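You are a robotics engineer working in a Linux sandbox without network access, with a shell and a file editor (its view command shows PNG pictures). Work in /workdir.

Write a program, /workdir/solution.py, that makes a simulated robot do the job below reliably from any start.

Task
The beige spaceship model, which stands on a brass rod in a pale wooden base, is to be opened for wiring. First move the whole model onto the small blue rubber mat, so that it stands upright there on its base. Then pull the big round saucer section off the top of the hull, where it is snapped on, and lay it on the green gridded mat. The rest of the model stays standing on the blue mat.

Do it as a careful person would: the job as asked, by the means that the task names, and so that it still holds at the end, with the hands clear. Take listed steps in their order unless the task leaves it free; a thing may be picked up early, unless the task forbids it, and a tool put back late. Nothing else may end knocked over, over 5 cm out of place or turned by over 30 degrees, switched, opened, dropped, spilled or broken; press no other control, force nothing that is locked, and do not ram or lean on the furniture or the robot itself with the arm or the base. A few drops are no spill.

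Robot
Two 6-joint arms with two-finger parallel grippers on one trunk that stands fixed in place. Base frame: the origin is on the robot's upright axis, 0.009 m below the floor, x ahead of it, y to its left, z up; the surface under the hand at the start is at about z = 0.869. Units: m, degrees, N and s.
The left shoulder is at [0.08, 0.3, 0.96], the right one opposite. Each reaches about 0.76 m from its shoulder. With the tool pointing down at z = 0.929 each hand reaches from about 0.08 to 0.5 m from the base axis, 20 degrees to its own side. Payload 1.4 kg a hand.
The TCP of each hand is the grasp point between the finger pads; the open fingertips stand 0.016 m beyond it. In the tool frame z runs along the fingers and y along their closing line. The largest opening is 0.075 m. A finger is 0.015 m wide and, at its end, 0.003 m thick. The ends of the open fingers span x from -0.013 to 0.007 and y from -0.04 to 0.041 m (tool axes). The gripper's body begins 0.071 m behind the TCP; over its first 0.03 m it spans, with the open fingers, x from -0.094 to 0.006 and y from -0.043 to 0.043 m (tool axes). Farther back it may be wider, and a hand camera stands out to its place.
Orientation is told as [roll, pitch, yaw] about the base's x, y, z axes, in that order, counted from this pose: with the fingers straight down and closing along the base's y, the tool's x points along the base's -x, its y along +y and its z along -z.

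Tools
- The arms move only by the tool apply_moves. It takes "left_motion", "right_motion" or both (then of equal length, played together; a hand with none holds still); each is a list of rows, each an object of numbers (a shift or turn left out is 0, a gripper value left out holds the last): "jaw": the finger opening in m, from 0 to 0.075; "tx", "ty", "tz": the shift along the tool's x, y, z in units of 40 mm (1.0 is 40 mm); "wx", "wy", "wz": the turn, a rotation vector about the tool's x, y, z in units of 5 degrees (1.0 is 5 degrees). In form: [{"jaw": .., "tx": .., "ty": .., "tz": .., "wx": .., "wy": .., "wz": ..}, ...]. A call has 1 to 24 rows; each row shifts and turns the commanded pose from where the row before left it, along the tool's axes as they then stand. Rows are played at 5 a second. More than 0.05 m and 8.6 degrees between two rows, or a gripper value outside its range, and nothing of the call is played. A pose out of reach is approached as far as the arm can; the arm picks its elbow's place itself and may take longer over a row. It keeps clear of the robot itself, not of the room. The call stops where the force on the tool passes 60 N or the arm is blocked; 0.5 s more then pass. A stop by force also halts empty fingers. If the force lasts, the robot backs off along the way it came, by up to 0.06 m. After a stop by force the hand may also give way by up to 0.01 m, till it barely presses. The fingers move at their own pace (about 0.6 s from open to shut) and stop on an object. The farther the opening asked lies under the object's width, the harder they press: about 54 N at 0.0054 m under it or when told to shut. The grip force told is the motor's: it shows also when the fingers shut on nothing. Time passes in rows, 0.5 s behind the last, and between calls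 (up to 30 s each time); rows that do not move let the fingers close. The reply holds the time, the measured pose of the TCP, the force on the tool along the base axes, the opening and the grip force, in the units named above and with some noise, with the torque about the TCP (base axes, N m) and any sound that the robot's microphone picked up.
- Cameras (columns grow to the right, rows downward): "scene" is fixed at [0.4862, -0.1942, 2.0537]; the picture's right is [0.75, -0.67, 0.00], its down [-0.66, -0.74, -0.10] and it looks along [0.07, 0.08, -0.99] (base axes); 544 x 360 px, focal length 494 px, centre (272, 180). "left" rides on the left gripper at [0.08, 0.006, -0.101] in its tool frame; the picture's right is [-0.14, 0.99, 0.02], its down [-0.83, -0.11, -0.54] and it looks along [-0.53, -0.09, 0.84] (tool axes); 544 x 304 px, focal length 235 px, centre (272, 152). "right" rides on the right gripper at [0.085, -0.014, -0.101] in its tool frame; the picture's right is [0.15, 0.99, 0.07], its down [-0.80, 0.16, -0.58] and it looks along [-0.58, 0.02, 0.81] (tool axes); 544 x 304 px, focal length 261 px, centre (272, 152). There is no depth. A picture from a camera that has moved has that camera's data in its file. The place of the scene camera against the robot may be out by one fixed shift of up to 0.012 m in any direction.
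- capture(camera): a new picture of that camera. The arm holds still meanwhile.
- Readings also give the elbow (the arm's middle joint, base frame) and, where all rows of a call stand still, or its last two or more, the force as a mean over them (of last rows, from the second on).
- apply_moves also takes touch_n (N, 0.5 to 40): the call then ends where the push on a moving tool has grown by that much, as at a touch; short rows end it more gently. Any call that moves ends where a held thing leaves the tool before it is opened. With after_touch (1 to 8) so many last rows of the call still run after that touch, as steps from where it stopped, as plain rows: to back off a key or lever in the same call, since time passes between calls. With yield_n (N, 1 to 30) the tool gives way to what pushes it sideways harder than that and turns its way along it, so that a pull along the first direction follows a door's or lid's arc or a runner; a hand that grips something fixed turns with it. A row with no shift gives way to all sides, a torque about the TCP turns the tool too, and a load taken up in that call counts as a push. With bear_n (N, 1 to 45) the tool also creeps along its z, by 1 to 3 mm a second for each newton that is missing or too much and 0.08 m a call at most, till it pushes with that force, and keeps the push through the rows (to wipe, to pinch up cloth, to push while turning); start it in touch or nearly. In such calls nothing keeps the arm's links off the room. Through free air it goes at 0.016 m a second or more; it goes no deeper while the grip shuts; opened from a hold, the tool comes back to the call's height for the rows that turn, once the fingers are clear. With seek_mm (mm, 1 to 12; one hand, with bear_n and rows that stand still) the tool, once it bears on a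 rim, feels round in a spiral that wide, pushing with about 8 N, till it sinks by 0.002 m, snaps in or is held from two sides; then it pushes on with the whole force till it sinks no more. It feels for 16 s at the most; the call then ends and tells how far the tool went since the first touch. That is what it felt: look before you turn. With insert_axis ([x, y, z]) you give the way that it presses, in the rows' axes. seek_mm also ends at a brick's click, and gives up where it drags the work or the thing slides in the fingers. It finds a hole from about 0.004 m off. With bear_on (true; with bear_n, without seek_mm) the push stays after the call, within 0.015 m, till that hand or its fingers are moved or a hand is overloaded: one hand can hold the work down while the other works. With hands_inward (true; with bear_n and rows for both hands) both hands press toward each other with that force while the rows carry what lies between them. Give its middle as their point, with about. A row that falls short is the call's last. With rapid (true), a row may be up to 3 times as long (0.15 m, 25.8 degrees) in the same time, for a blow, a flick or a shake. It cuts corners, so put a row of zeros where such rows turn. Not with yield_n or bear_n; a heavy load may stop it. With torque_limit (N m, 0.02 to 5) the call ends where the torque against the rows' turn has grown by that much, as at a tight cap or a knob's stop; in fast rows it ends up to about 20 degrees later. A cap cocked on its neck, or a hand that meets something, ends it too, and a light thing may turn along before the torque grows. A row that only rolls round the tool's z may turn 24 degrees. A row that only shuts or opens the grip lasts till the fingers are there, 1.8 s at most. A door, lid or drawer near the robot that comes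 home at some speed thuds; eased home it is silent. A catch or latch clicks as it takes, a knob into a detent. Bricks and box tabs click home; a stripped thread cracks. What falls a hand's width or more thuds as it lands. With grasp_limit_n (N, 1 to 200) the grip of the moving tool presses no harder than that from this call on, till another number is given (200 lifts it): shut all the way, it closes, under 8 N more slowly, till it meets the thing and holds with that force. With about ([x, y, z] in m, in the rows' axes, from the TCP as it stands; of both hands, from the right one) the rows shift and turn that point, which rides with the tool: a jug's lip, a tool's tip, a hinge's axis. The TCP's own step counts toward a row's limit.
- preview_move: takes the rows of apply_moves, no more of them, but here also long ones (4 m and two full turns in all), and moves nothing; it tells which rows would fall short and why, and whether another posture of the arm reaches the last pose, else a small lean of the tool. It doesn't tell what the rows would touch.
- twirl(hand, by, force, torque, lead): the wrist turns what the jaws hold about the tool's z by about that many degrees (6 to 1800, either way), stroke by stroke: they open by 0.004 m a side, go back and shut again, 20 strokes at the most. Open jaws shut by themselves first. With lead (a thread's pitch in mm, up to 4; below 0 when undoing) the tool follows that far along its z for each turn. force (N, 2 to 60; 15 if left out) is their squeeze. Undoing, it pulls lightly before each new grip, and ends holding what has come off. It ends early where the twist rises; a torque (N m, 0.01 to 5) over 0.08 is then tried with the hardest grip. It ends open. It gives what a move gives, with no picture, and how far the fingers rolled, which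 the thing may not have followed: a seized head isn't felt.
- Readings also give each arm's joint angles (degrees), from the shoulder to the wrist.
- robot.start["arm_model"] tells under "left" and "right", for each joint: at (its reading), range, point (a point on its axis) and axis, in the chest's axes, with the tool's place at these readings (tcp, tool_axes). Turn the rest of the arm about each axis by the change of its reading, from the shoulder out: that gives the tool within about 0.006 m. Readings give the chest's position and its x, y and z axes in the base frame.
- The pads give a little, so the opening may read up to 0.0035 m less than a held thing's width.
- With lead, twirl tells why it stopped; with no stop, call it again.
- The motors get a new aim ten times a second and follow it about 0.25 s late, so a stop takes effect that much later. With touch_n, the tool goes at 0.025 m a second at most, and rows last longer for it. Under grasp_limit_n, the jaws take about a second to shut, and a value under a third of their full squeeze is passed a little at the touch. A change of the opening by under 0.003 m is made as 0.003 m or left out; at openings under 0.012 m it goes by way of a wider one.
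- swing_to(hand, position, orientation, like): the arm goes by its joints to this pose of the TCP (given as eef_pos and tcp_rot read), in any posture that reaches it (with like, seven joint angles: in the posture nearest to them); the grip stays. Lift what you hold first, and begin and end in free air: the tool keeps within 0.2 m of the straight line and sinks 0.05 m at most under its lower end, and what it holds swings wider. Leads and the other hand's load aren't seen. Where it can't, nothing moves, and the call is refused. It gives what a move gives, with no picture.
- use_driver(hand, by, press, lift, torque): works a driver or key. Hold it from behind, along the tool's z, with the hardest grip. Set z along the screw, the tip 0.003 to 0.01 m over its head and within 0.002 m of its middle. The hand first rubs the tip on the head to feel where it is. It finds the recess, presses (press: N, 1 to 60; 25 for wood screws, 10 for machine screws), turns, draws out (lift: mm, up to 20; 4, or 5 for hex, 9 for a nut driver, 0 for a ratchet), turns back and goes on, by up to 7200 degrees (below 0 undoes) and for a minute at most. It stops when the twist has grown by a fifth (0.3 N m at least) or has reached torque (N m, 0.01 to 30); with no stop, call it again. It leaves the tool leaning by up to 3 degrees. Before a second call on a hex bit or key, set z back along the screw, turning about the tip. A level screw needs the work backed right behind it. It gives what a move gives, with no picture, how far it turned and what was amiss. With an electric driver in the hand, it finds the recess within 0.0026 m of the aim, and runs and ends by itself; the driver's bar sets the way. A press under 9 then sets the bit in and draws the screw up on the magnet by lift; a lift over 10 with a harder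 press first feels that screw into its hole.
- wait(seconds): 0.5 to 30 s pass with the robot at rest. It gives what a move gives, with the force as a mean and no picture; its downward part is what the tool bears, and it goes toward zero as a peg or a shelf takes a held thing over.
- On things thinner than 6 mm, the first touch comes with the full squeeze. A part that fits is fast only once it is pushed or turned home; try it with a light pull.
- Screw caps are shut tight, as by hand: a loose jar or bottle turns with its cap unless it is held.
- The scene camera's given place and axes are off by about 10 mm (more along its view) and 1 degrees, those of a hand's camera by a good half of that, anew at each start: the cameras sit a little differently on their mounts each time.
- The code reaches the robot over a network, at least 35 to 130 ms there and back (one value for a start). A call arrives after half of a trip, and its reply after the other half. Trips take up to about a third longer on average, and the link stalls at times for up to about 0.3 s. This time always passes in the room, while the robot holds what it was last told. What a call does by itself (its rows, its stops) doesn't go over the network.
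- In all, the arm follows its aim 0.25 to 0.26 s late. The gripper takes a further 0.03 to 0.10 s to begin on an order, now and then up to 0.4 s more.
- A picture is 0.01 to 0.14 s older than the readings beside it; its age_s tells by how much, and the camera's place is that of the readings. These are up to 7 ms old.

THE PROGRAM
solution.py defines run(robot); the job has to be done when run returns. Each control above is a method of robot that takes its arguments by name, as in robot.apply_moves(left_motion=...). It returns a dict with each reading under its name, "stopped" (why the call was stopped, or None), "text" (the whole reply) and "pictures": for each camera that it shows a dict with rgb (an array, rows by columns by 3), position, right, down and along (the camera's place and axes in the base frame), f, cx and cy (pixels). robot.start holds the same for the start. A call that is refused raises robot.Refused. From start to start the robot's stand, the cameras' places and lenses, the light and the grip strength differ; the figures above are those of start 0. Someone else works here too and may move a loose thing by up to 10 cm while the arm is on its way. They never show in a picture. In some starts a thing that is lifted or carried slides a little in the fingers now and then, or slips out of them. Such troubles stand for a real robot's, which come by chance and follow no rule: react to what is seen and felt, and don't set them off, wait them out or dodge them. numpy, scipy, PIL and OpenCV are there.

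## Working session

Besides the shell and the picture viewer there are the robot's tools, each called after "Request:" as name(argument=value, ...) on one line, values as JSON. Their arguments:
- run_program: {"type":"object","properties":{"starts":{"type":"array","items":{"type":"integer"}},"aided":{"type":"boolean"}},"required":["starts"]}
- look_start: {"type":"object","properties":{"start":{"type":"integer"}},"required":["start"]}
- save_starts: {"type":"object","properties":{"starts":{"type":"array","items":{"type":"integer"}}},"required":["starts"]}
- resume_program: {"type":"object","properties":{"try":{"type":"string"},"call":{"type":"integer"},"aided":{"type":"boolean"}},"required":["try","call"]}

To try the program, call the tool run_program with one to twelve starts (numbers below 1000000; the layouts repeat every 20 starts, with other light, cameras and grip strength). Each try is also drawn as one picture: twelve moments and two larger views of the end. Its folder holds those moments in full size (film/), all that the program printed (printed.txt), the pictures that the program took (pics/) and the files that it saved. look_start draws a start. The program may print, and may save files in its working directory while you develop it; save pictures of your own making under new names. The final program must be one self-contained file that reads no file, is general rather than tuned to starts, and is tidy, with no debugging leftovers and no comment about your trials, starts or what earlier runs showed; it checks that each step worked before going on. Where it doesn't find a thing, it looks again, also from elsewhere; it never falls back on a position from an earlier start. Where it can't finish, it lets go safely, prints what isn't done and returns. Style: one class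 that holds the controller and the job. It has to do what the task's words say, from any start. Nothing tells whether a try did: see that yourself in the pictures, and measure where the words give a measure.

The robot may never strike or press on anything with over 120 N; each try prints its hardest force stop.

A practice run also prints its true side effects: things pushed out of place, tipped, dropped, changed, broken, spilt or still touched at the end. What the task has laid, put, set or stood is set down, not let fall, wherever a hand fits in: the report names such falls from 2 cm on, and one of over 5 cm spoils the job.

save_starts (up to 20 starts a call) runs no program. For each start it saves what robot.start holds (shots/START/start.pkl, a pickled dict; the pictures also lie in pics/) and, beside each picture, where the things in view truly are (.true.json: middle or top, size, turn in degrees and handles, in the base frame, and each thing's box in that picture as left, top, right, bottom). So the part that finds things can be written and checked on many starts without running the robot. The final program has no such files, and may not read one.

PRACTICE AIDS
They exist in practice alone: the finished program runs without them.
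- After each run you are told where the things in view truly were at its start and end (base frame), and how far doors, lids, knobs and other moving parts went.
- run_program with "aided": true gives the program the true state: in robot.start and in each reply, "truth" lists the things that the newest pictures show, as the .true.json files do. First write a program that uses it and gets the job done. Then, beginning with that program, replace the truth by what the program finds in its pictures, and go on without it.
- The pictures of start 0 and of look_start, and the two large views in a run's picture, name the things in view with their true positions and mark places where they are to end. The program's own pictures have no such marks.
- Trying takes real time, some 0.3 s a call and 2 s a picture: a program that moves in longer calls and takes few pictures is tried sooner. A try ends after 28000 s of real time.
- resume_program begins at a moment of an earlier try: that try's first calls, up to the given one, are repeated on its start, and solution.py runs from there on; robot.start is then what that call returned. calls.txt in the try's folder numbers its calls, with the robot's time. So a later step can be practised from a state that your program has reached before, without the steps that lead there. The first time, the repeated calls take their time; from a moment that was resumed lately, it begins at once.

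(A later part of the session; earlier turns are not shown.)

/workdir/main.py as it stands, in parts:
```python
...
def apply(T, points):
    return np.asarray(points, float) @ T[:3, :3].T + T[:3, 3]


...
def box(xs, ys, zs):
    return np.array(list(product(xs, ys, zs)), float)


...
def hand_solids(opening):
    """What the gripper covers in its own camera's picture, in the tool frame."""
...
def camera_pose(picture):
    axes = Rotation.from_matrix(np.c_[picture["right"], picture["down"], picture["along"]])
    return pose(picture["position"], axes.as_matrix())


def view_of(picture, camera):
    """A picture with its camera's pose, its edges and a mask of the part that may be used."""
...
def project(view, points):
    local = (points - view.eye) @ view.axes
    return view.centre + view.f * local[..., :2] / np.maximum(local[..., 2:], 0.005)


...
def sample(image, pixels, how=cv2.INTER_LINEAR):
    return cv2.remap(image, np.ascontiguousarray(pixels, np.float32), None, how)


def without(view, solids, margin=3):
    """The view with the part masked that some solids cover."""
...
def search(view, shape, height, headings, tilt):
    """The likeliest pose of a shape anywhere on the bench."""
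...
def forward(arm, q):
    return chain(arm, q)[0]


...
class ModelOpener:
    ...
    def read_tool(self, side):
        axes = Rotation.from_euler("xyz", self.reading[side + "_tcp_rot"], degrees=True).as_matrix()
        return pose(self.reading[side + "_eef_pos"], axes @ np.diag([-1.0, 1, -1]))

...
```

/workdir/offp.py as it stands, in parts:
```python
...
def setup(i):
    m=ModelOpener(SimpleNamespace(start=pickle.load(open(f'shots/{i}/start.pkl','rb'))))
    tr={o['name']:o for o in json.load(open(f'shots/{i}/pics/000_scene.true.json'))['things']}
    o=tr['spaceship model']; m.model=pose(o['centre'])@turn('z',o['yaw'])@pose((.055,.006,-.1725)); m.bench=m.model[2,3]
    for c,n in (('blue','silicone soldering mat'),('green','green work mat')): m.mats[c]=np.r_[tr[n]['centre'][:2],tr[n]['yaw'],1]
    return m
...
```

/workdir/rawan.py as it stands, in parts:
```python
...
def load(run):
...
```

```bash
cd /workdir && for s in 18 26 35; do echo == $s; sed -n '/\] *carry/,/\] *=move_model/p' runs/018_start$s/log.txt | grep -E "track|TRUTH moved spaceship|set_down|=carry|=move_model|\] *carry|  move " | sed 's/  */ /g' | cut -c1-190 | head -34; done
```

```text
== 18
[ 31] carry right -54.175
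[ 35] TRUTH moved spaceship model [0.758, -0.094, 1.033] [0.756, -0.095, 1.049] yaw -95.0 tilt 1 [0.871, 1.227]
[ 35] move right H[ 0.777 -0.15 1.094]az-14 dip-0.1 0.006 5.500 -> True err[ 1. 1. -7.][-0. 0.6 0.3] F[-11.2 -3.6 -7.4] w0.009 g54.9
[ 36] track right H[0.003 0.013 0.201]az81 dip0.0 -> H[0.001 0.013 0.205]az81 dip-0.3 T[ 0.763 -0.143 0.882][ -0.6 0.9 -94.2] bench 0.8577 vs true [6. 4. 6.] yaw -95.0 tilt 1 foot [0.871, 1.
[ 37] TRUTH moved spaceship model [0.756, -0.095, 1.049] [0.726, -0.065, 1.032] yaw -89.0 tilt 3 [0.853, 1.211]
[ 37] move right H[ 0.744 -0.114 1.095]az-7 dip-0.3 0.012 -> True err[ 6. -3. -27.][-0.7 2.5 -0.4] F[ 9.2 3.5 -5.4] w0.009 g55.1
[ 38] TRUTH moved spaceship model [0.726, -0.065, 1.032] [0.721, -0.061, 1.048] yaw -88.0 tilt 1 [0.873, 1.223]
[ 39] TRUTH moved spaceship model [0.721, -0.061, 1.048] [0.72, -0.058, 1.036] yaw -92.0 tilt 4 [0.849, 1.223]
[ 40] track right H[0.001 0.013 0.205]az81 dip-0.3 -> H[-0.001 0.008 0.26 ]az84 dip-6.8 T[ 0.724 -0.098 0.865][ -2.3 3.5 -91.1] bench 0.8577 vs true [6. 4. 5.] yaw -92.0 tilt 4 foot [0.849, 
[ 40] =carry -> H[-0.001 0.008 0.26 ]az84 dip-6.8 
[ 40] set_down right H[-0.001 0.008 0.26 ]az84 dip-6.8
[ 41] TRUTH moved spaceship model [0.72, -0.058, 1.036] [0.717, -0.047, 1.027] yaw -92.0 tilt 0 [0.854, 1.2]
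[ 41] move right H[ 0.732 -0.098 1.12 ]az-7 dip-6.8 0.004 0.000 -> True err[ 4. 0. -4.][ 0.3 -0.4 0.2] F[4.8 1.3 0.2] w0.0096 g55.0
[ 42] track right H[-0.001 0.008 0.26 ]az84 dip-6.8 -> H[-0.001 0.008 0.259]az84 dip-7.0 T[ 0.729 -0.098 0.857][ 0.2 0.2 -90.9] bench 0.8577 vs true [6. 4. 2.] yaw -92.0 tilt 0 foot [0.854, 
[ 42] =set_down -> None 
[ 44] move right H[ 0.74 -0.101 1.062]az-11 dip-0.0 0.008 -> True err[ 0. -1. 7.][ 0. -0.6 0. ] F[3. 1.8 0.7] w0.0336 g0.1
[ 46] move right H[ 0.622 -0.078 1.062]az-11 dip-0.0 0.015 -> True err[ 2. 0. -14.][-0.5 1.3 0.1] F[ 4.8 2.7 -0.7] w0.0336 g0.0
[ 47] =move_model -> None 
[ 64] carry right -49.873
[ 69] TRUTH moved spaceship model [0.718, -0.049, 1.034] [0.714, -0.052, 1.058] yaw -90.0 tilt 2 [0.88, 1.236]
[ 69] move right H[ 0.738 -0.109 1.091]az-25 dip-0.0 0.006 6.500 -> True err[0. 3. 5.][ 0.4 -0.6 0.3] F[-9.7 -5. -9. ] w0.009 g54.9
[ 70] track right H[0.006 0.011 0.203]az65 dip-0.1 -> H[0.004 0.012 0.206]az65 dip-0.3 T[ 0.729 -0.097 0.89 ][ 0.8 1.5 -89.7] bench 0.8576 vs true [7. 6. 6.] yaw -90.0 tilt 2 foot [0.88, 1.2
[ 71] TRUTH moved spaceship model [0.714, -0.052, 1.058] [0.685, -0.019, 1.044] yaw -82.0 tilt 1 [0.869, 1.22]
[ 71] move right H[ 0.707 -0.075 1.097]az-17 dip-0.3 0.012 -> True err[ 6. 1. -15.][-0.2 1. 0.1] F[15.9 8.5 -4.2] w0.009 g54.7
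[ 72] TRUTH moved spaceship model [0.685, -0.019, 1.044] [0.681, -0.019, 1.06] yaw -82.0 tilt 0 [0.886, 1.234]
[ 73] track right H[0.004 0.012 0.206]az65 dip-0.3 -> H[0.005 0.009 0.207]az65 dip-0.3 T[ 0.699 -0.069 0.89 ][ 0.1 0.2 -81.8] bench 0.8576 vs true [4. 3. 2.] yaw -82.0 tilt 0 foot [0.886, 1.
[ 74] TRUTH moved spaceship model [0.681, -0.019, 1.06] [0.643, 0.005, 1.058] yaw -75.0 tilt 1 [0.884, 1.232]
[ 74] move right H[ 0.676 -0.044 1.098]az-9 dip-0.3 0.012 -> True err[ 2. -2. -3.][-0.3 0.4 -0.5] F[ 8. 4.6 -4.7] w0.009 g54.7
[ 75] track right H[0.005 0.009 0.207]az65 dip-0.3 -> H[0.006 0.009 0.207]az65 dip-0.5 T[ 0.665 -0.044 0.887][ -0.6 -0.1 -74.5] bench 0.8576 vs true [3. 3. 2.] yaw -75.0 tilt 1 foot [0.884, 
[ 76] TRUTH moved spaceship model [0.643, 0.005, 1.058] [0.603, 0.032, 1.059] yaw -67.0 tilt 0 [0.885, 1.232]
[ 76] move right H[ 0.643 -0.015 1.098]az-1 dip-0.5 0.012 -> True err[ 2. -0. -2.][-0.3 0.4 -0.4] F[ 7.2 4.6 -5.5] w0.009 g55.0
[ 77] track right H[0.006 0.009 0.207]az65 dip-0.5 -> H[0.006 0.008 0.207]az65 dip-0.5 T[ 0.634 -0.013 0.888][ -0.4 0. -66.4] bench 0.8576 vs true [4. 4. 2.] yaw -67.0 tilt 0 foot [0.885, 1.
[ 78] TRUTH moved spaceship model [0.603, 0.032, 1.059] [0.565, 0.056, 1.06] yaw -59.0 tilt 0 [0.887, 1.233]
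[ 78] move right H[0.611 0.015 1.098]az7 dip-0.5 0.012 -> True err[ 2. -1. -1.][-0.1 0.1 -0.1] F[ 8.3 6.7 -6.3] w0.009 g54.8
== 26
[ 31] carry left -50.504
[ 36] move left H[0.738 0.033 1.091]az-30 dip-0.3 0.006 6.500 -> True err[ 2. -2. 25.][-1. -4.8 0.1] F[-8.1 2.8 -2.1] w0.0089 g51.0
[ 37] track left H[0.009 0.012 0.2 ]az60 dip-0.2 -> H[0.004 0.013 0.25 ]az66 dip-12.1 T[0.708 0.066 0.871][ -5. 6.5 -96.2] bench 0.8586 vs true [ 3. 0. -1.] yaw -96.0 tilt 8 foot [0.849, 1.2
[ 37] =carry -> H[0.004 0.013 0.25 ]az66 dip-12.1 
[ 37] set_down left H[0.004 0.013 0.25 ]az66 dip-12.1
[ 38] TRUTH moved spaceship model [0.718, 0.1, 1.049] [0.707, 0.121, 1.033] yaw -96.0 tilt 0 [0.86, 1.205]
[ 38] move left H[0.721 0.061 1.111]az-30 dip-12.1 0.004 0.000 -> True err[ 4. -1. -5.][0.4 0.1 0.3] F[ 9. -2.5 0.8] w0.0089 g50.9
[ 39] track left H[0.004 0.013 0.25 ]az66 dip-12.1 -> H[0.004 0.013 0.249]az66 dip-12.0 T[0.712 0.067 0.857][ -0.1 0.2 -96. ] bench 0.8586 vs true [ 5. 0. -4.] yaw -96.0 tilt 0 foot [0.86, 1
[ 39] =set_down -> None 
[ 41] move left H[0.721 0.058 1.063]az-36 dip-0.0 0.008 -> True err[-3. -2. 11.][-0.6 -1.5 0.1] F[-8.9 1.1 -1.3] w0.0339 g0.1
[ 43] move left H[0.623 0.129 1.063]az-36 dip-0.0 0.015 -> True err[ 6. -2. -15.][ 0.5 2.3 -0.1] F[ 4.9 -0.7 0.3] w0.0339 g0.2
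[ 44] =move_model -> None 
[ 61] carry left -50.208
[ 66] TRUTH moved spaceship model [0.717, 0.128, 1.042] [0.716, 0.128, 1.057] yaw -100.0 tilt 2 [0.877, 1.236]
[ 66] move left H[0.725 0.063 1.091]az-40 dip-0.1 0.006 6.500 -> True err[ 2. -0. -6.][ 0.1 -0.1 0. ] F[ -6.1 2.5 -10.5] w0.0085 g42.1
[ 67] track left H[0.009 0.012 0.2 ]az60 dip-0.1 -> H[0.009 0.012 0.203]az60 dip-0.6 T[0.72 0.08 0.882][ 0.6 1.9 -100.2] bench 0.8584 vs true [ 5. 2. -1.] yaw -100.0 tilt 2 foot [0.877, 1.23
[ 68] TRUTH moved spaceship model [0.716, 0.128, 1.057] [0.668, 0.161, 1.05] yaw -90.0 tilt 2 [0.872, 1.228]
[ 68] move left H[0.689 0.098 1.094]az-30 dip-0.6 0.012 -> True err[ 5. -0. -12.][0.3 0.5 0. ] F[ 8.2 -0.8 -6.7] w0.0081 g44.3
[ 69] TRUTH moved spaceship model [0.668, 0.161, 1.05] [0.665, 0.162, 1.065] yaw -90.0 tilt 1 [0.889, 1.24]
[ 70] track left H[0.009 0.012 0.203]az60 dip-0.6 -> H[0.009 0.014 0.205]az60 dip-1.1 T[0.678 0.109 0.892][ 0.4 0.5 -90. ] bench 0.8584 vs true [ 6. 0. -0.] yaw -90.0 tilt 1 foot [0.889, 1.2
[ 71] TRUTH moved spaceship model [0.665, 0.162, 1.065] [0.615, 0.19, 1.063] yaw -81.0 tilt 1 [0.888, 1.239]
[ 71] move left H[0.649 0.129 1.096]az-20 dip-1.1 0.012 -> True err[ 1. -0. -1.][ 0.3 0.3 -0.3] F[ 6.8 -1.1 -5.5] w0.0081 g44.2
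[ 72] track left H[0.009 0.014 0.205]az60 dip-1.1 -> H[0.01 0.014 0.206]az60 dip-1.4 T[0.633 0.139 0.889][ -0.3 0.6 -80.3] bench 0.8584 vs true [ 4. 0. -1.] yaw -81.0 tilt 1 foot [0.888, 1.2
[ 73] TRUTH moved spaceship model [0.615, 0.19, 1.063] [0.566, 0.213, 1.064] yaw -71.0 tilt 0 [0.891, 1.238]
[ 73] move left H[0.61 0.159 1.098]az-10 dip-1.4 0.012 -> True err[ 1. 0. -1.][ 0.1 0.2 -0.2] F[ 5.2 -1.7 -5.2] w0.0081 g44.7
[ 74] track left H[0.01 0.014 0.206]az60 dip-1.4 -> H[0.011 0.015 0.207]az60 dip-1.5 T[0.593 0.166 0.89 ][ -0.2 0.3 -70.3] bench 0.8584 vs true [ 3. 2. -1.] yaw -71.0 tilt 0 foot [0.891, 1.2
[ 75] TRUTH moved spaceship model [0.566, 0.213, 1.064] [0.519, 0.234, 1.066] yaw -61.0 tilt 0 [0.892, 1.24]
[ 75] move left H[0.572 0.188 1.098]az-0 dip-1.5 0.012 -> True err[ 1. -0. -0.][-0.1 0.1 -0.2] F[ 5.7 -1.8 -5.9] w0.0081 g44.3
[ 76] track left H[0.011 0.015 0.207]az60 dip-1.5 -> H[0.012 0.014 0.207]az60 dip-1.4 T[0.554 0.191 0.891][ -0.1 -0. -60.4] bench 0.8584 vs true [ 3. 2. -3.] yaw -61.0 tilt 0 foot [0.892, 1.
[ 77] TRUTH moved spaceship model [0.519, 0.234, 1.066] [0.466, 0.253, 1.071] yaw -50.0 tilt 3 [0.888, 1.254]
[ 77] move left H[0.533 0.216 1.099]az10 dip-1.4 0.012 -> True err[1. 1. 4.][-0.3 -0.4 -0.1] F[ 3.6 -0.3 -4.4] w0.0077 g46.5
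[ 78] track left H[0.012 0.014 0.207]az60 dip-1.4 -> H[0.016 0.017 0.211]az60 dip-5.4 T[0.498 0.215 0.894][ -3.3 1.5 -50.2] bench 0.8584 vs true [ 3. 3. -3.] yaw -50.0 tilt 3 foot [0.888, 1.
[ 79] move left H[0.538 0.215 1.102]az9 dip-5.4 0.012 -> True err[-4. 1. 13.][-0.8 -1.4 -0.1] F[-0.9 0.2 -2.9] w0.0077 g45.7
[ 80] TRUTH moved spaceship model [0.469, 0.252, 1.078] [0.472, 0.251, 1.068] yaw -50.0 tilt 0 [0.894, 1.242]
== 35
[ 42] carry right -46.478
[ 48] TRUTH moved spaceship model [0.739, -0.138, 1.042] [0.747, -0.136, 1.045] yaw -95.0 tilt 9 [0.844, 1.246]
[ 48] move right H[ 0.762 -0.201 1.092]az-26 dip-0.1 0.006 7.500 -> True err[-0. -1. 37.][ 2.3 -6.2 -0.1] F[-10.3 -2.8 -8.5] w0.0101 g51.2
[ 49] track right H[0.008 0.011 0.203]az60 dip-0.3 -> H[-0.001 0.002 0.266]az68 dip-11.0 T[ 0.745 -0.166 0.867][ -3.8 7.8 -94.6] bench 0.8573 vs true [6. 1. 0.] yaw -95.0 tilt 9 foot [0.844,
[ 49] =carry -> H[-0.001 0.002 0.266]az68 dip-11.0 
[ 49] set_down right H[-0.001 0.002 0.266]az68 dip-11.0
[ 50] TRUTH moved spaceship model [0.747, -0.136, 1.045] [0.74, -0.112, 1.031] yaw -95.0 tilt 1 [0.856, 1.206]
[ 50] move right H[ 0.747 -0.165 1.126]az-26 dip-11.0 0.004 0.000 -> True err[ 2. 0. -4.][0.2 0.5 0.8] F[ 0.2 -0.5 -1.2] w0.0101 g51.6
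[ 51] track right H[-0.001 0.002 0.266]az68 dip-11.0 -> H[-0.002 0.002 0.265]az69 dip-10.9 T[ 0.746 -0.165 0.856][ -0.3 0.3 -94.2] bench 0.8573 vs true [ 5. 1. -2.] yaw -95.0 tilt 1 foot [0.
[ 51] =set_down -> None 
[ 53] move right H[ 0.755 -0.173 1.062]az-34 dip-0.0 0.008 -> True err[-1. 1. 8.][ 0.1 -0.9 0.4] F[-8.1 -2.8 -1.1] w0.0343 g0.0
[ 55] move right H[ 0.656 -0.106 1.062]az-34 dip-0.0 0.015 -> True err[ 6. -0. -13.][-0.9 1.5 -0.3] F[ 7. 3.8 -0.6] w0.0343 g0.1
[ 56] =move_model -> None 
[ 74] carry right -46.511
[ 78] TRUTH moved spaceship model [0.746, -0.107, 1.034] [0.748, -0.105, 1.042] yaw -97.0 tilt 3 [0.858, 1.226]
[ 79] TRUTH moved spaceship model [0.748, -0.105, 1.042] [0.747, -0.107, 1.069] yaw -97.0 tilt 2 [0.887, 1.25]
[ 79] move right H[ 0.764 -0.167 1.093]az-21 dip-0.1 0.006 6.500 -> True err[1. 0. 8.][ 1. -1.7 0. ] F[-10.5 -3.2 -8.1] w0.0088 g50.5
[ 80] track right H[0.005 0.014 0.203]az75 dip-0.0 -> H[0.004 0.014 0.205]az75 dip-0.2 T[ 0.759 -0.156 0.895][ 1.6 1.8 -96.6] bench 0.8574 vs true [7. 2. 0.] yaw -97.0 tilt 2 foot [0.887, 1.
[ 81] TRUTH moved spaceship model [0.747, -0.107, 1.069] [0.707, -0.089, 1.046] yaw -89.0 tilt 0 [0.872, 1.22]
[ 81] move right H[ 0.729 -0.142 1.096]az-13 dip-0.2 0.012 -> True err[ 6. -2. -14.][ 0.3 0.5 -0.2] F[ 3.9 0.6 -6.4] w0.0084 g50.6
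[ 82] TRUTH moved spaceship model [0.707, -0.089, 1.046] [0.704, -0.088, 1.061] yaw -89.0 tilt 1 [0.884, 1.238]
[ 83] track right H[0.004 0.014 0.205]az75 dip-0.2 -> H[0.003 0.014 0.207]az76 dip0.2 T[ 0.72 -0.138 0.89 ][ 0.9 0.6 -88.7] bench 0.8574 vs true [6. 3. 1.] yaw -89.0 tilt 1 foot [0.884, 1.23
[ 84] TRUTH moved spaceship model [0.704, -0.088, 1.061] [0.659, -0.067, 1.062] yaw -80.0 tilt 0 [0.888, 1.236]
[ 84] move right H[ 0.693 -0.12 1.098]az-5 dip0.2 0.012 -> True err[ 2. 0. -0.][0.1 0.1 0.1] F[ 7.9 2.9 -5.1] w0.0084 g51.5
[ 85] track right H[0.003 0.014 0.207]az76 dip0.2 -> H[0.003 0.014 0.208]az76 dip0.4 T[ 0.68 -0.118 0.889][ 0.1 0.2 -80.2] bench 0.8574 vs true [ 6. 2. -0.] yaw -80.0 tilt 0 foot [0.888, 1.2
[ 86] TRUTH moved spaceship model [0.659, -0.067, 1.062] [0.615, -0.049, 1.063] yaw -72.0 tilt 0 [0.89, 1.237]
[ 86] move right H[ 0.656 -0.096 1.099]az4 dip0.4 0.012 -> True err[ 3. -1. -1.][ 0.1 0.2 -0.2] F[ 6.9 3. -4.5] w0.0084 g50.8
[ 87] track right H[0.003 0.014 0.208]az76 dip0.4 -> H[0.004 0.014 0.208]az76 dip0.5 T[ 0.643 -0.097 0.89 ][ -0. 0.2 -72.2] bench 0.8574 vs true [ 6. 2. -1.] yaw -72.0 tilt 0 foot [0.89, 1.2
[ 88] TRUTH moved spaceship model [0.615, -0.049, 1.063] [0.571, -0.032, 1.065] yaw -64.0 tilt 0 [0.891, 1.238]
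[ 88] move right H[ 0.618 -0.073 1.098]az12 dip0.5 0.012 -> True err[ 3. -0. 0.][-0.1 0.3 -0.4] F[ 6.4 2. -5.7] w0.0084 g51.0
[ 89] track right H[0.004 0.014 0.208]az76 dip0.5 -> H[0.004 0.014 0.207]az76 dip0.6 T[ 0.605 -0.076 0.891][ -0.2 0.1 -63.9] bench 0.8574 vs true [ 5. 3. -1.] yaw -64.0 tilt 0 foot [0.891, 1
[ 90] TRUTH moved spaceship model [0.571, -0.032, 1.065] [0.527, -0.015, 1.065] yaw -55.0 tilt 0 [0.892, 1.239]
[ 90] move right H[ 0.58 -0.051 1.098]az21 dip0.6 0.012 -> True err[3. 0. 1.][ 0.2 0. -0.2] F[ 5.4 1.2 -6.9] w0.0084 g50.8
[ 91] track right H[0.004 0.014 0.207]az76 dip0.6 -> H[0.005 0.014 0.207]az76 dip0.6 T[ 0.568 -0.053 0.892][ 0.1 0.3 -55.3] bench 0.8574 vs true [ 5. 3. -0.] yaw -55.0 tilt 0 foot [0.892, 1.
```

```bash
cd /workdir && cat > sag.py <<'EOF'
import glob,re,sys
for d in sorted(glob.glob('runs/01[78]_*')):
    L=open(d+'/log.txt').read().split('\n')
    for i,l in enumerate(L):
        if '=lift -> True' in l:
            out=[]
            for m in L[i-1:]:
                if '=carry' in m: break
                g=re.search(r'\] +(move|settle) .*err\[ *(\S+?)\.? +(\S+?)\.? +(\S+?)\.?\]',m)
                if g: out.append(g[1][0]+g[4])
            print(d[5:],re.search(r'0\.006 (\S+)',L[i-1])[1],' '.join(out))
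EOF
python3 sag.py; sed -n 1,30p runs/018_start35/log.txt | cut -c1-150 | grep -E "see_|search"
```

```text
017_start1 6.500 m-0 s-0 m-12 s-2 m-1 s-1 m-0 s-0 m1 s1 m2 s2 m7 m12 s4
017_start12 6.500 m8 s1 m-21 s0 m1 s1 m4 s4 m4 s4 m5 s3 m0 m14 s5
017_start13 6.500 m-7 s-3 m2 s2 m4 s-0 m-0 s-0 m-0 s-0 m2 s2 m3 m10 s2
017_start14 7.500 m16 s1 m-18 s-3 m0 s0 m-0 s-0 m1 s1 m1 s1 m2 m15 s1
017_start15 6.500 m7 s3 m-20 s-0 m-2 s-2 m-0 s-0 m1 s1 m1 s1 m4 m16 s2
017_start16 7.500 m17 s1 m-22 s-0 m-3 s-3 m-3 s-3 m-2 s-2 m-2 s-2 m-1 m11 s2
017_start17 6.500 m5 s5 m-15 s-3 m-4 s-4 m-3 s-3 m-2 s-2 m-1 s-1 m1 m16 s4
017_start5 6.500 m7 s3 m-19 s-2 m-3 s-3 m-0 s-0 m-1 s-1 m1 s1 m3 m13 s4
018_start18 5.500 m-7 m-27 s29
018_start18 6.500 m5 m-15 s0 m-3 s-3 m-2 s-2 m-1 s-1 m-2 s-2 m10 s3
018_start19 6.500 m22 m7 s3 m4 s4 m5 s-0 m-1 s-1 m-4 s-4 m-3 s-3 m11 s1
018_start20 6.500 m8 m-11 s-3 m-4 s-4 m-1 s-1 m-1 s-1 m-2 s-2 m-0 s-0 m14 s1
018_start21 6.500 m-6 m-11 s0 m-2 s-2 m-1 s-1 m-1 s-1 m-1 s-1 m3 s3 m8 s-0
018_start22 5.500 m-4 m-25 s-3 m-1 s-1 m1 s1 m2 s2 m2 s2 m3 s3 m12 s2
018_start23 6.500 m7 m-13 s3 m-2 s-2 m5 s-1 m-5 s-0 m-0 s-0 m-0 s-0 m14 s1
018_start25 6.500 m9 m-13 s-3 m-1 s-1 m-1 s-1 m0 s0 m1 s1 m4 s4 m14 s4
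018_start26 6.500 m25
018_start26 6.500 m-6 m-12 s3 m-1 s-1 m-1 s-1 m-0 s-0 m4 s4 m13 s1 m4 s4
018_start35 7.500 m37
018_start35 6.500 m8 m-14 s1 m-0 s-0 m-1 s-1 m0 s0 m1 s1 m3 s3 m16 s5
018_start37 7.500 m16 m4 s4 m1 s1 m2 s2 m3 s3 m3 s3 m4 s4 m17 s3
[  7]   search T[ 0.755 -0.201  0.841][  0.1  -0.1 -86.5] share 0.81
[  7]  see_model scene ns -> True T[ 0.755 -0.201  0.862][  0.    0.  -86.5] bench 0.8620 vs true [11. -5.  4.] yaw -87.0 tilt 0 foot [0.857, 1.203]
[  7]  see_mat blue scene ns -> True [ 0.508 -0.035 93.452  0.903]
[  7]  see_mat green scene ns -> False None
[  9]  see_model scene ns -> True T[ 0.755 -0.201  0.862][  0.    0.  -86.5] bench 0.8620 vs true [11. -5.  4.] yaw -87.0 tilt 0 foot [0.857, 1.203]
```

```bash
cd /workdir && ls runs/018_start35/pics | head -30; grep -n "see_mat green" runs/018_start35/log.txt | cut -c1-120
```

```text
000_left.json
000_left.png
000_right.json
000_right.png
000_scene.json
000_scene.png
004_left.json
004_left.png
008_right.json
008_right.png
009_scene.json
009_scene.png
012_scene.json
012_scene.png
013_left.json
013_left.png
017_scene.json
017_scene.png
018_right.json
018_right.png
019_scene.json
019_scene.png
021_scene.json
021_scene.png
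023_right.json
023_right.png
026_left.json
026_left.png
028_right.json
028_right.png
19:[  7]  see_mat green scene ns -> False None
42:[ 15]  see_mat green scene ns -> False None
48:[ 17]  see_mat green scene ns -> False None
50:[ 19]  see_mat green right ns -> False None
52:[ 21]  see_mat green left ns -> False None
54:[ 23]  see_mat green right ns -> False None
56:[ 25]  see_mat green left ns -> True [ 0.443 -0.367 92.296  0.88 ]
129:[ 57]  see_mat green scene ns -> True [ 0.466 -0.395 93.369  0.88 ]
256:[102]  see_mat green scene ns -> True [ 0.466 -0.395 93.369  0.88 ]
337:[151]   see_mat green scene ns -> True [ 0.464 -0.396 93.369  0.88 ]
345:[155]   see_mat green scene ns -> True [ 0.464 -0.396 93.369  0.88 ]
350:[158]   see_mat green scene ns -> True [ 0.464 -0.396 93.369  0.88 ]
375:[169]  see_mat green scene ns -> True [ 0.464 -0.396 93.369  0.88 ]
```

```bash
cd /workdir && ls runs/018_start35/pics | sed -n 30,40p; python3 -c "
import cv2,numpy as np
d='runs/018_start35/pics/'
ims=[cv2.imread(d+n+'.png') for n in ('021_scene','023_right','028_right','031_left')]
ims=[cv2.copyMakeBorder(i,0,360-i.shape[0],0,0,0) for i in ims]
cv2.imwrite('v/m.png',cv2.resize(np.vstack([np.hstack(ims[:2]),np.hstack(ims[2:])]),None,fx=1.3,fy=1.3))"
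```

```text
028_right.png
031_left.json
031_left.png
035_scene.json
035_scene.png
036_right.json
036_right.png
040_scene.json
040_scene.png
041_right.json
041_right.png
```

View /workdir/v/m.png

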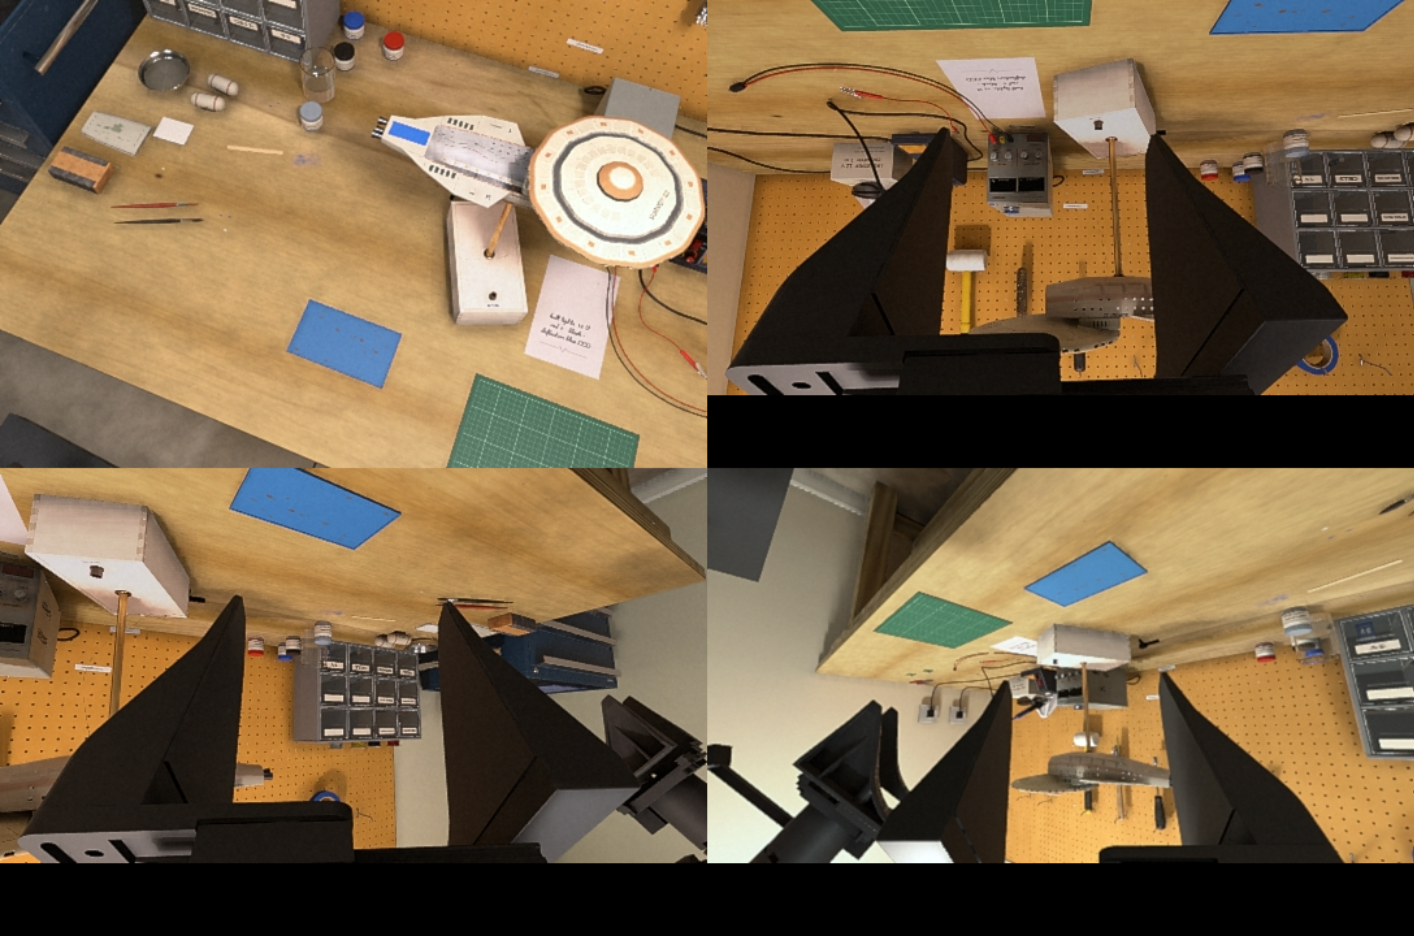

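```bash
cd /workdir && cat offp.py | head -40; cat > lookopt.py <<'EOF'
from offp import *
import main as M
m=setup(15); m=m[0] if isinstance(m,tuple) else m
import pickle
st=pickle.load(open('shots/15/start.pkl','rb'))
side='right';arm=m.arms[side];print(arm.limits)
pic=st['pictures'][side];cam=np.linalg.inv(m.read_tool(side))@M.camera_pose(pic)
v0=M.view_of(pic,M.camera_pose(pic))
def cov(q,mats):
    tool=M.forward(arm,q);C=tool@cam
    v=M.SimpleNamespace(**{**vars(v0),'eye':C[:3,3],'axes':C[:3,:3]})
    v=M.without(v,[M.apply(tool,s) for s in M.hand_solids(0.075)])
    out=[]
    for x,y in mats:
        P=M.box(x+np.linspace(-.1,.1,12),y+np.linspace(-.135,.135,12),(0.862,))
        out.append(M.sample(v.free,M.project(v,P)[None],0).mean())
    return np.array(out),tool,C
mats=[(x,y) for x in (0.37,0.45,0.53) for y in (-0.48,-0.38,-0.25,-0.12,0)]
res=[]
for a in range(-50,11,5):
  for b in range(60,140,5):
    for c in range(50,86,5):
        q=np.array([0,a,b,c,90,0.]);o,tool,C=cov(q,mats)
        res.append((o.mean()+o.min(),a,b,c,o.round(2),tool[:3,3].round(2),C[:3,3].round(2)))
res.sort(key=lambda r:-r[0])
for r in res[:8]: print(*r)
EOF
python3 lookopt.py
```

```text
# offline check of the planning on the true layouts
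import pickle,json,time,sys,os
from main import *
np.set_printoptions(precision=3,suppress=True,linewidth=200)
def setup(i):
    m=ModelOpener(SimpleNamespace(start=pickle.load(open(f'shots/{i}/start.pkl','rb'))))
    tr={o['name']:o for o in json.load(open(f'shots/{i}/pics/000_scene.true.json'))['things']}
    o=tr['spaceship model']; m.model=pose(o['centre'])@turn('z',o['yaw'])@pose((.055,.006,-.1725)); m.bench=m.model[2,3]
    for c,n in (('blue','silicone soldering mat'),('green','green work mat')): m.mats[c]=np.r_[tr[n]['centre'][:2],tr[n]['yaw'],1]
    return m
if __name__=='__main__':
  for i in map(int,sys.argv[1:]):
    if i%20==4: continue
    m=setup(i)
    t=time.time();side,rod,az=m.plan_carry();g=m.goal(az);s2,rim,rod2,down=m.plan_pull(g)
    I=lambda s,T:inverse(m.arms[s],T).round().astype(int)
    print(i,side,round(heading(rod[:,2])),round(az-heading(m.model[:,0])),I(side,m.model@rod),I(side,g@rod),s2,round(heading(rim[:,2])),I(s2,g@rim),I(s2,way_up(g@rim)[0])[2],round(heading(rod2[:,2])),round(heading(down[:,2])),I(s2,down),I(s2,backed(down,.085)),'%.1fs'%(time.time()-t))
[[-148.  -88.    2.  -88.    2. -118.]
 [ 173.  118.  175.   88.  178.  118.]]
1.7967592592592592 -45 110 85 [0.89 0.94 0.98 1.   0.96 0.97 0.97 0.97 0.98 0.97 0.88 0.88 0.93 0.86 0.87] [ 0.17 -0.3   1.07] [ 0.05 -0.3   1.12]
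1.7754629629629628 -45 115 80 [0.9  0.94 0.99 1.   0.93 0.97 0.97 0.97 0.96 0.97 0.87 0.87 0.9  0.85 0.85] [ 0.18 -0.3   1.06] [ 0.07 -0.3   1.11]
1.7671296296296295 -50 125 70 [0.83 0.88 0.94 0.97 0.85 0.99 0.99 0.99 0.99 0.99 0.91 0.92 0.93 0.91 0.92] [ 0.2  -0.3   1.03] [ 0.08 -0.3   1.07]
1.7375 -50 115 80 [0.79 0.83 0.88 0.94 0.91 1.   1.   1.   1.   1.   0.96 0.97 0.98 0.97 0.97] [ 0.18 -0.3   1.07] [ 0.05 -0.3   1.1 ]
1.7375 -50 120 75 [0.8  0.85 0.9  0.96 0.89 1.   1.   1.   1.   0.99 0.94 0.94 0.95 0.93 0.94] [ 0.19 -0.3   1.05] [ 0.07 -0.3   1.09]
1.735185185185185 -50 110 85 [0.78 0.82 0.88 0.93 0.93 1.   1.   1.   1.   1.   0.99 0.99 0.99 0.98 0.98] [ 0.16 -0.3   1.08] [ 0.04 -0.3   1.12]
1.7342592592592592 -50 130 65 [0.84 0.93 0.97 0.98 0.82 0.95 0.96 0.95 0.96 0.97 0.88 0.87 0.89 0.86 0.9 ] [ 0.21 -0.3   1.01] [ 0.09 -0.3   1.05]
1.7226851851851852 -35 105 85 [0.87 0.9  0.95 0.99 0.95 0.95 0.97 0.96 0.94 0.97 0.83 0.84 0.9  0.81 0.83] [ 0.2  -0.3   1.08] [ 0.08 -0.3   1.14]
```

```bash
cd /workdir && grep -E "see_mat blue|track|see_model" runs/018_start25/log.txt | sed 's/  */ /g' | cut -c1-200 | head -40; python3 -c "
import json
for i in (25,3):
  for o in json.load(open(f'shots/{i}/pics/000_scene.true.json'))['things']:
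    if 'mat' in o['name'] or 'ship' in o['name']: print(o)"
```

```text
[ 7] see_model scene ns -> True T[0.77 0.145 0.862][ 0. 0. -88.4] bench 0.8620 vs true [13. 10. 0.] yaw -88.0 tilt 0 foot [0.861, 1.207]
[ 7] see_mat blue scene ns -> True [ 0.533 0.319 91.656 1.05 ]
[ 9] see_model scene ns -> True T[0.77 0.145 0.862][ 0. 0. -88.4] bench 0.8620 vs true [13. 10. 0.] yaw -88.0 tilt 0 foot [0.861, 1.207]
[ 13] see_model scene ns -> True T[0.761 0.14 0.861][ 0. 0. -88.4] bench 0.8612 vs true [ 4. 5. -1.] yaw -88.0 tilt 0 foot [0.861, 1.207]
[ 15] see_model scene ns -> True T[0.762 0.138 0.861][ 0. 0. -88.4] bench 0.8610 vs true [ 5. 3. -1.] yaw -88.0 tilt 0 foot [0.861, 1.207]
[ 15] see_mat blue scene ns -> True [ 0.525 0.311 91.656 1.05 ]
[ 17] see_model scene ns -> True T[0.762 0.138 0.86 ][ 0. 0. -88.3] bench 0.8610 vs true [ 5. 2. -1.] yaw -88.0 tilt 0 foot [0.861, 1.207]
[ 22] see_model scene ns -> True T[0.762 0.138 0.859][ 0. 0. -88.3] bench 0.8602 vs true [ 6. 2. -2.] yaw -88.0 tilt 0 foot [0.861, 1.207]
[ 26] see_model scene ns -> True T[0.763 0.138 0.859][ 0. 0. -88.4] bench 0.8596 vs true [ 6. 2. -2.] yaw -88.0 tilt 0 foot [0.861, 1.207]
[ 30] see_model scene ns -> True T[0.762 0.138 0.859][ 0. 0. -88.4] bench 0.8595 vs true [ 6. 2. -2.] yaw -88.0 tilt 0 foot [0.861, 1.207]
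[ 38] see_mat blue scene ns -> True [ 0.525 0.311 91.656 1.05 ]
[ 38] track left H[0.01 0.012 0.203]az60 dip-0.3 -> H[0.01 0.012 0.204]az60 dip-0.4 T[0.769 0.142 0.898][ 1.9 1.3 -88.4] bench 0.8597 vs true [ 5. 2. -0.] yaw -88.0 tilt 2 foot [0.891, 1.252]
[ 41] see_mat blue scene ns -> True [ 0.525 0.311 91.656 1.05 ]
[ 41] track left H[0.01 0.012 0.204]az60 dip-0.4 -> H[0.008 0.012 0.206]az60 dip-0.5 T[0.725 0.166 0.888][ -0.4 0.1 -83.6] bench 0.8597 vs true [ 5. 4. -0.] yaw -84.0 tilt 0 foot [0.887, 1.236]
[ 43] see_mat blue scene ns -> True [ 0.525 0.311 91.656 1.05 ]
[ 43] track left H[0.008 0.012 0.206]az60 dip-0.5 -> H[0.008 0.012 0.207]az60 dip-0.4 T[0.691 0.193 0.891][ -0.1 -0.2 -78.5] bench 0.8597 vs true [ 5. 3. -2.] yaw -78.0 tilt 0 foot [0.891, 1.238]
[ 45] see_mat blue scene ns -> True [ 0.525 0.311 91.656 1.05 ]
[ 45] track left H[0.008 0.012 0.207]az60 dip-0.4 -> H[0.009 0.013 0.206]az60 dip-0.4 T[0.653 0.22 0.892][ -0.1 -0.1 -73.8] bench 0.8597 vs true [ 5. 3. -3.] yaw -74.0 tilt 0 foot [0.894, 1.241]
[ 47] see_mat blue scene ns -> True [ 0.525 0.311 91.656 1.05 ]
[ 47] track left H[0.009 0.013 0.206]az60 dip-0.4 -> H[0.013 0.016 0.213]az60 dip-2.6 T[0.605 0.25 0.887][ -1.8 0.9 -68.8] bench 0.8597 vs true [ 6. 5. -5.] yaw -69.0 tilt 2 foot [0.887, 1.244]
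[ 49] see_mat blue scene ns -> True [ 0.525 0.311 91.656 1.05 ]
[ 49] track left H[0.013 0.016 0.213]az60 dip-2.6 -> H[0.014 0.016 0.212]az60 dip-2.6 T[0.574 0.273 0.894][ -0. -0.4 -63.8] bench 0.8597 vs true [ 5. 5. -5.] yaw -64.0 tilt 1 foot [0.897, 1.246]
[ 51] see_mat blue scene ns -> True [ 0.525 0.311 91.656 1.05 ]
[ 51] track left H[0.014 0.016 0.212]az60 dip-2.6 -> H[0.015 0.015 0.212]az60 dip-2.6 T[0.545 0.297 0.896][ 0.1 -0.7 -58.5] bench 0.8597 vs true [ 4. 6. -6.] yaw -58.0 tilt 1 foot [0.898, 1.249]
[ 55] see_mat blue scene ns -> True [ 0.525 0.311 91.656 1.05 ]
[ 55] track left H[0.015 0.015 0.212]az60 dip-2.6 -> H[0.019 0.019 0.214]az60 dip-6.1 T[0.526 0.3 0.864][ -2.7 1.6 -58.3] bench 0.8597 vs true [ 4. 6. -6.] yaw -58.0 tilt 3 foot [0.862, 1.226]
[ 57] see_mat blue scene ns -> True [ 0.525 0.311 91.656 1.05 ]
[ 57] track left H[0.019 0.019 0.214]az60 dip-6.1 -> H[0.02 0.019 0.215]az60 dip-6.3 T[0.526 0.301 0.86 ][ -0.4 0.3 -58.3] bench 0.8597 vs true [ 5. 6. -7.] yaw -58.0 tilt 0 foot [0.866, 1.214]
[ 62] see_model scene ns -> True T[0.525 0.301 0.86 ][ 0. 0. -58.6] bench 0.8597 vs true [ 4. 6. -7.] yaw -59.0 tilt 0 foot [0.866, 1.212]
[ 62] see_mat blue scene ns -> True [ 0.525 0.311 91.656 1.05 ]
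[ 65] see_model scene ns -> True T[0.526 0.301 0.859][ 0. 0. -58.5] bench 0.8597 vs true [ 4. 6. -7.] yaw -59.0 tilt 0 foot [0.866, 1.212]
[ 69] see_model scene ns -> True T[0.526 0.3 0.859][ 0. 0. -58.6] bench 0.8598 vs true [ 4. 5. -7.] yaw -59.0 tilt 0 foot [0.866, 1.212]
[ 73] see_model scene ns -> True T[0.526 0.3 0.859][ 0. 0. -58.6] bench 0.8596 vs true [ 4. 5. -7.] yaw -59.0 tilt 0 foot [0.866, 1.212]
[ 76] see_model scene ns -> True T[0.526 0.3 0.86 ][ 0. 0. -58.6] bench 0.8597 vs true [ 4. 5. -7.] yaw -59.0 tilt 0 foot [0.866, 1.212]
[ 80] see_model scene ns -> True T[0.526 0.3 0.86 ][ 0. 0. -58.6] bench 0.8599 vs true [ 4. 5. -7.] yaw -59.0 tilt 0 foot [0.866, 1.212]
[134] see_model scene ns -> True T[0.524 0.299 0.864][ 0. 0. -58.3] bench 0.8619 vs true [ 3. 4. -3.] yaw -58.0 tilt 0 foot [0.866, 1.212]
[134] see_mat blue scene ns -> True [ 0.525 0.31 91.656 1.05 ]
{'name': 'spaceship model', 'centre': [0.749, 0.19, 1.034], 'size': [0.326, 0.237, 0.345], 'yaw': -88.0, 'tilt': 0, 'foot_top_z': [0.861, 1.207], 'box': [261, 48, 352, 185]}
{'name': 'soldering mat', 'top': [0.525, 0.31, 0.865], 'size': [0.183, 0.097], 'yaw': -82.0}
{'name': 'silicone soldering mat', 'centre': [0.525, 0.31, 0.864], 'size': [0.204, 0.118, 0.005], 'yaw': -88.0, 'tilt': 0, 'foot_top_z': [0.861, 0.866], 'box': [209, 144, 274, 209]}
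{'name': 'green work mat', 'centre': [0.467, -0.062, 0.863], 'size': [0.323, 0.237, 0.003], 'yaw': -88.0, 'tilt': 0, 'foot_top_z': [0.861, 0.865], 'box': [259, 199, 395, 330]}
{'name': 'spaceship model', 'centre': [0.754, -0.103, 1.032], 'size': [0.326, 0.237, 0.345], 'yaw': -89.0, 'tilt': 0, 'foot_top_z': [0.86, 1.205], 'box': [222, 49, 322, 152]}
{'name': 'soldering mat', 'top': [0.53, 0.019, 0.862], 'size': [0.164, 0.087], 'yaw': -83.0}
{'name': 'green work mat', 'centre': [0.469, -0.352, 0.861], 'size': [0.289, 0.212, 0.003], 'yaw': -89.0, 'tilt': 0, 'foot_top_z': [0.86, 0.863], 'box': [290, 174, 382, 249]}
{'name': 'silicone soldering mat', 'centre': [0.53, 0.019, 0.862], 'size': [0.183, 0.106, 0.004], 'yaw': -89.0, 'tilt': 0, 'foot_top_z': [0.86, 0.864], 'box': [206, 153, 263, 192]}
```

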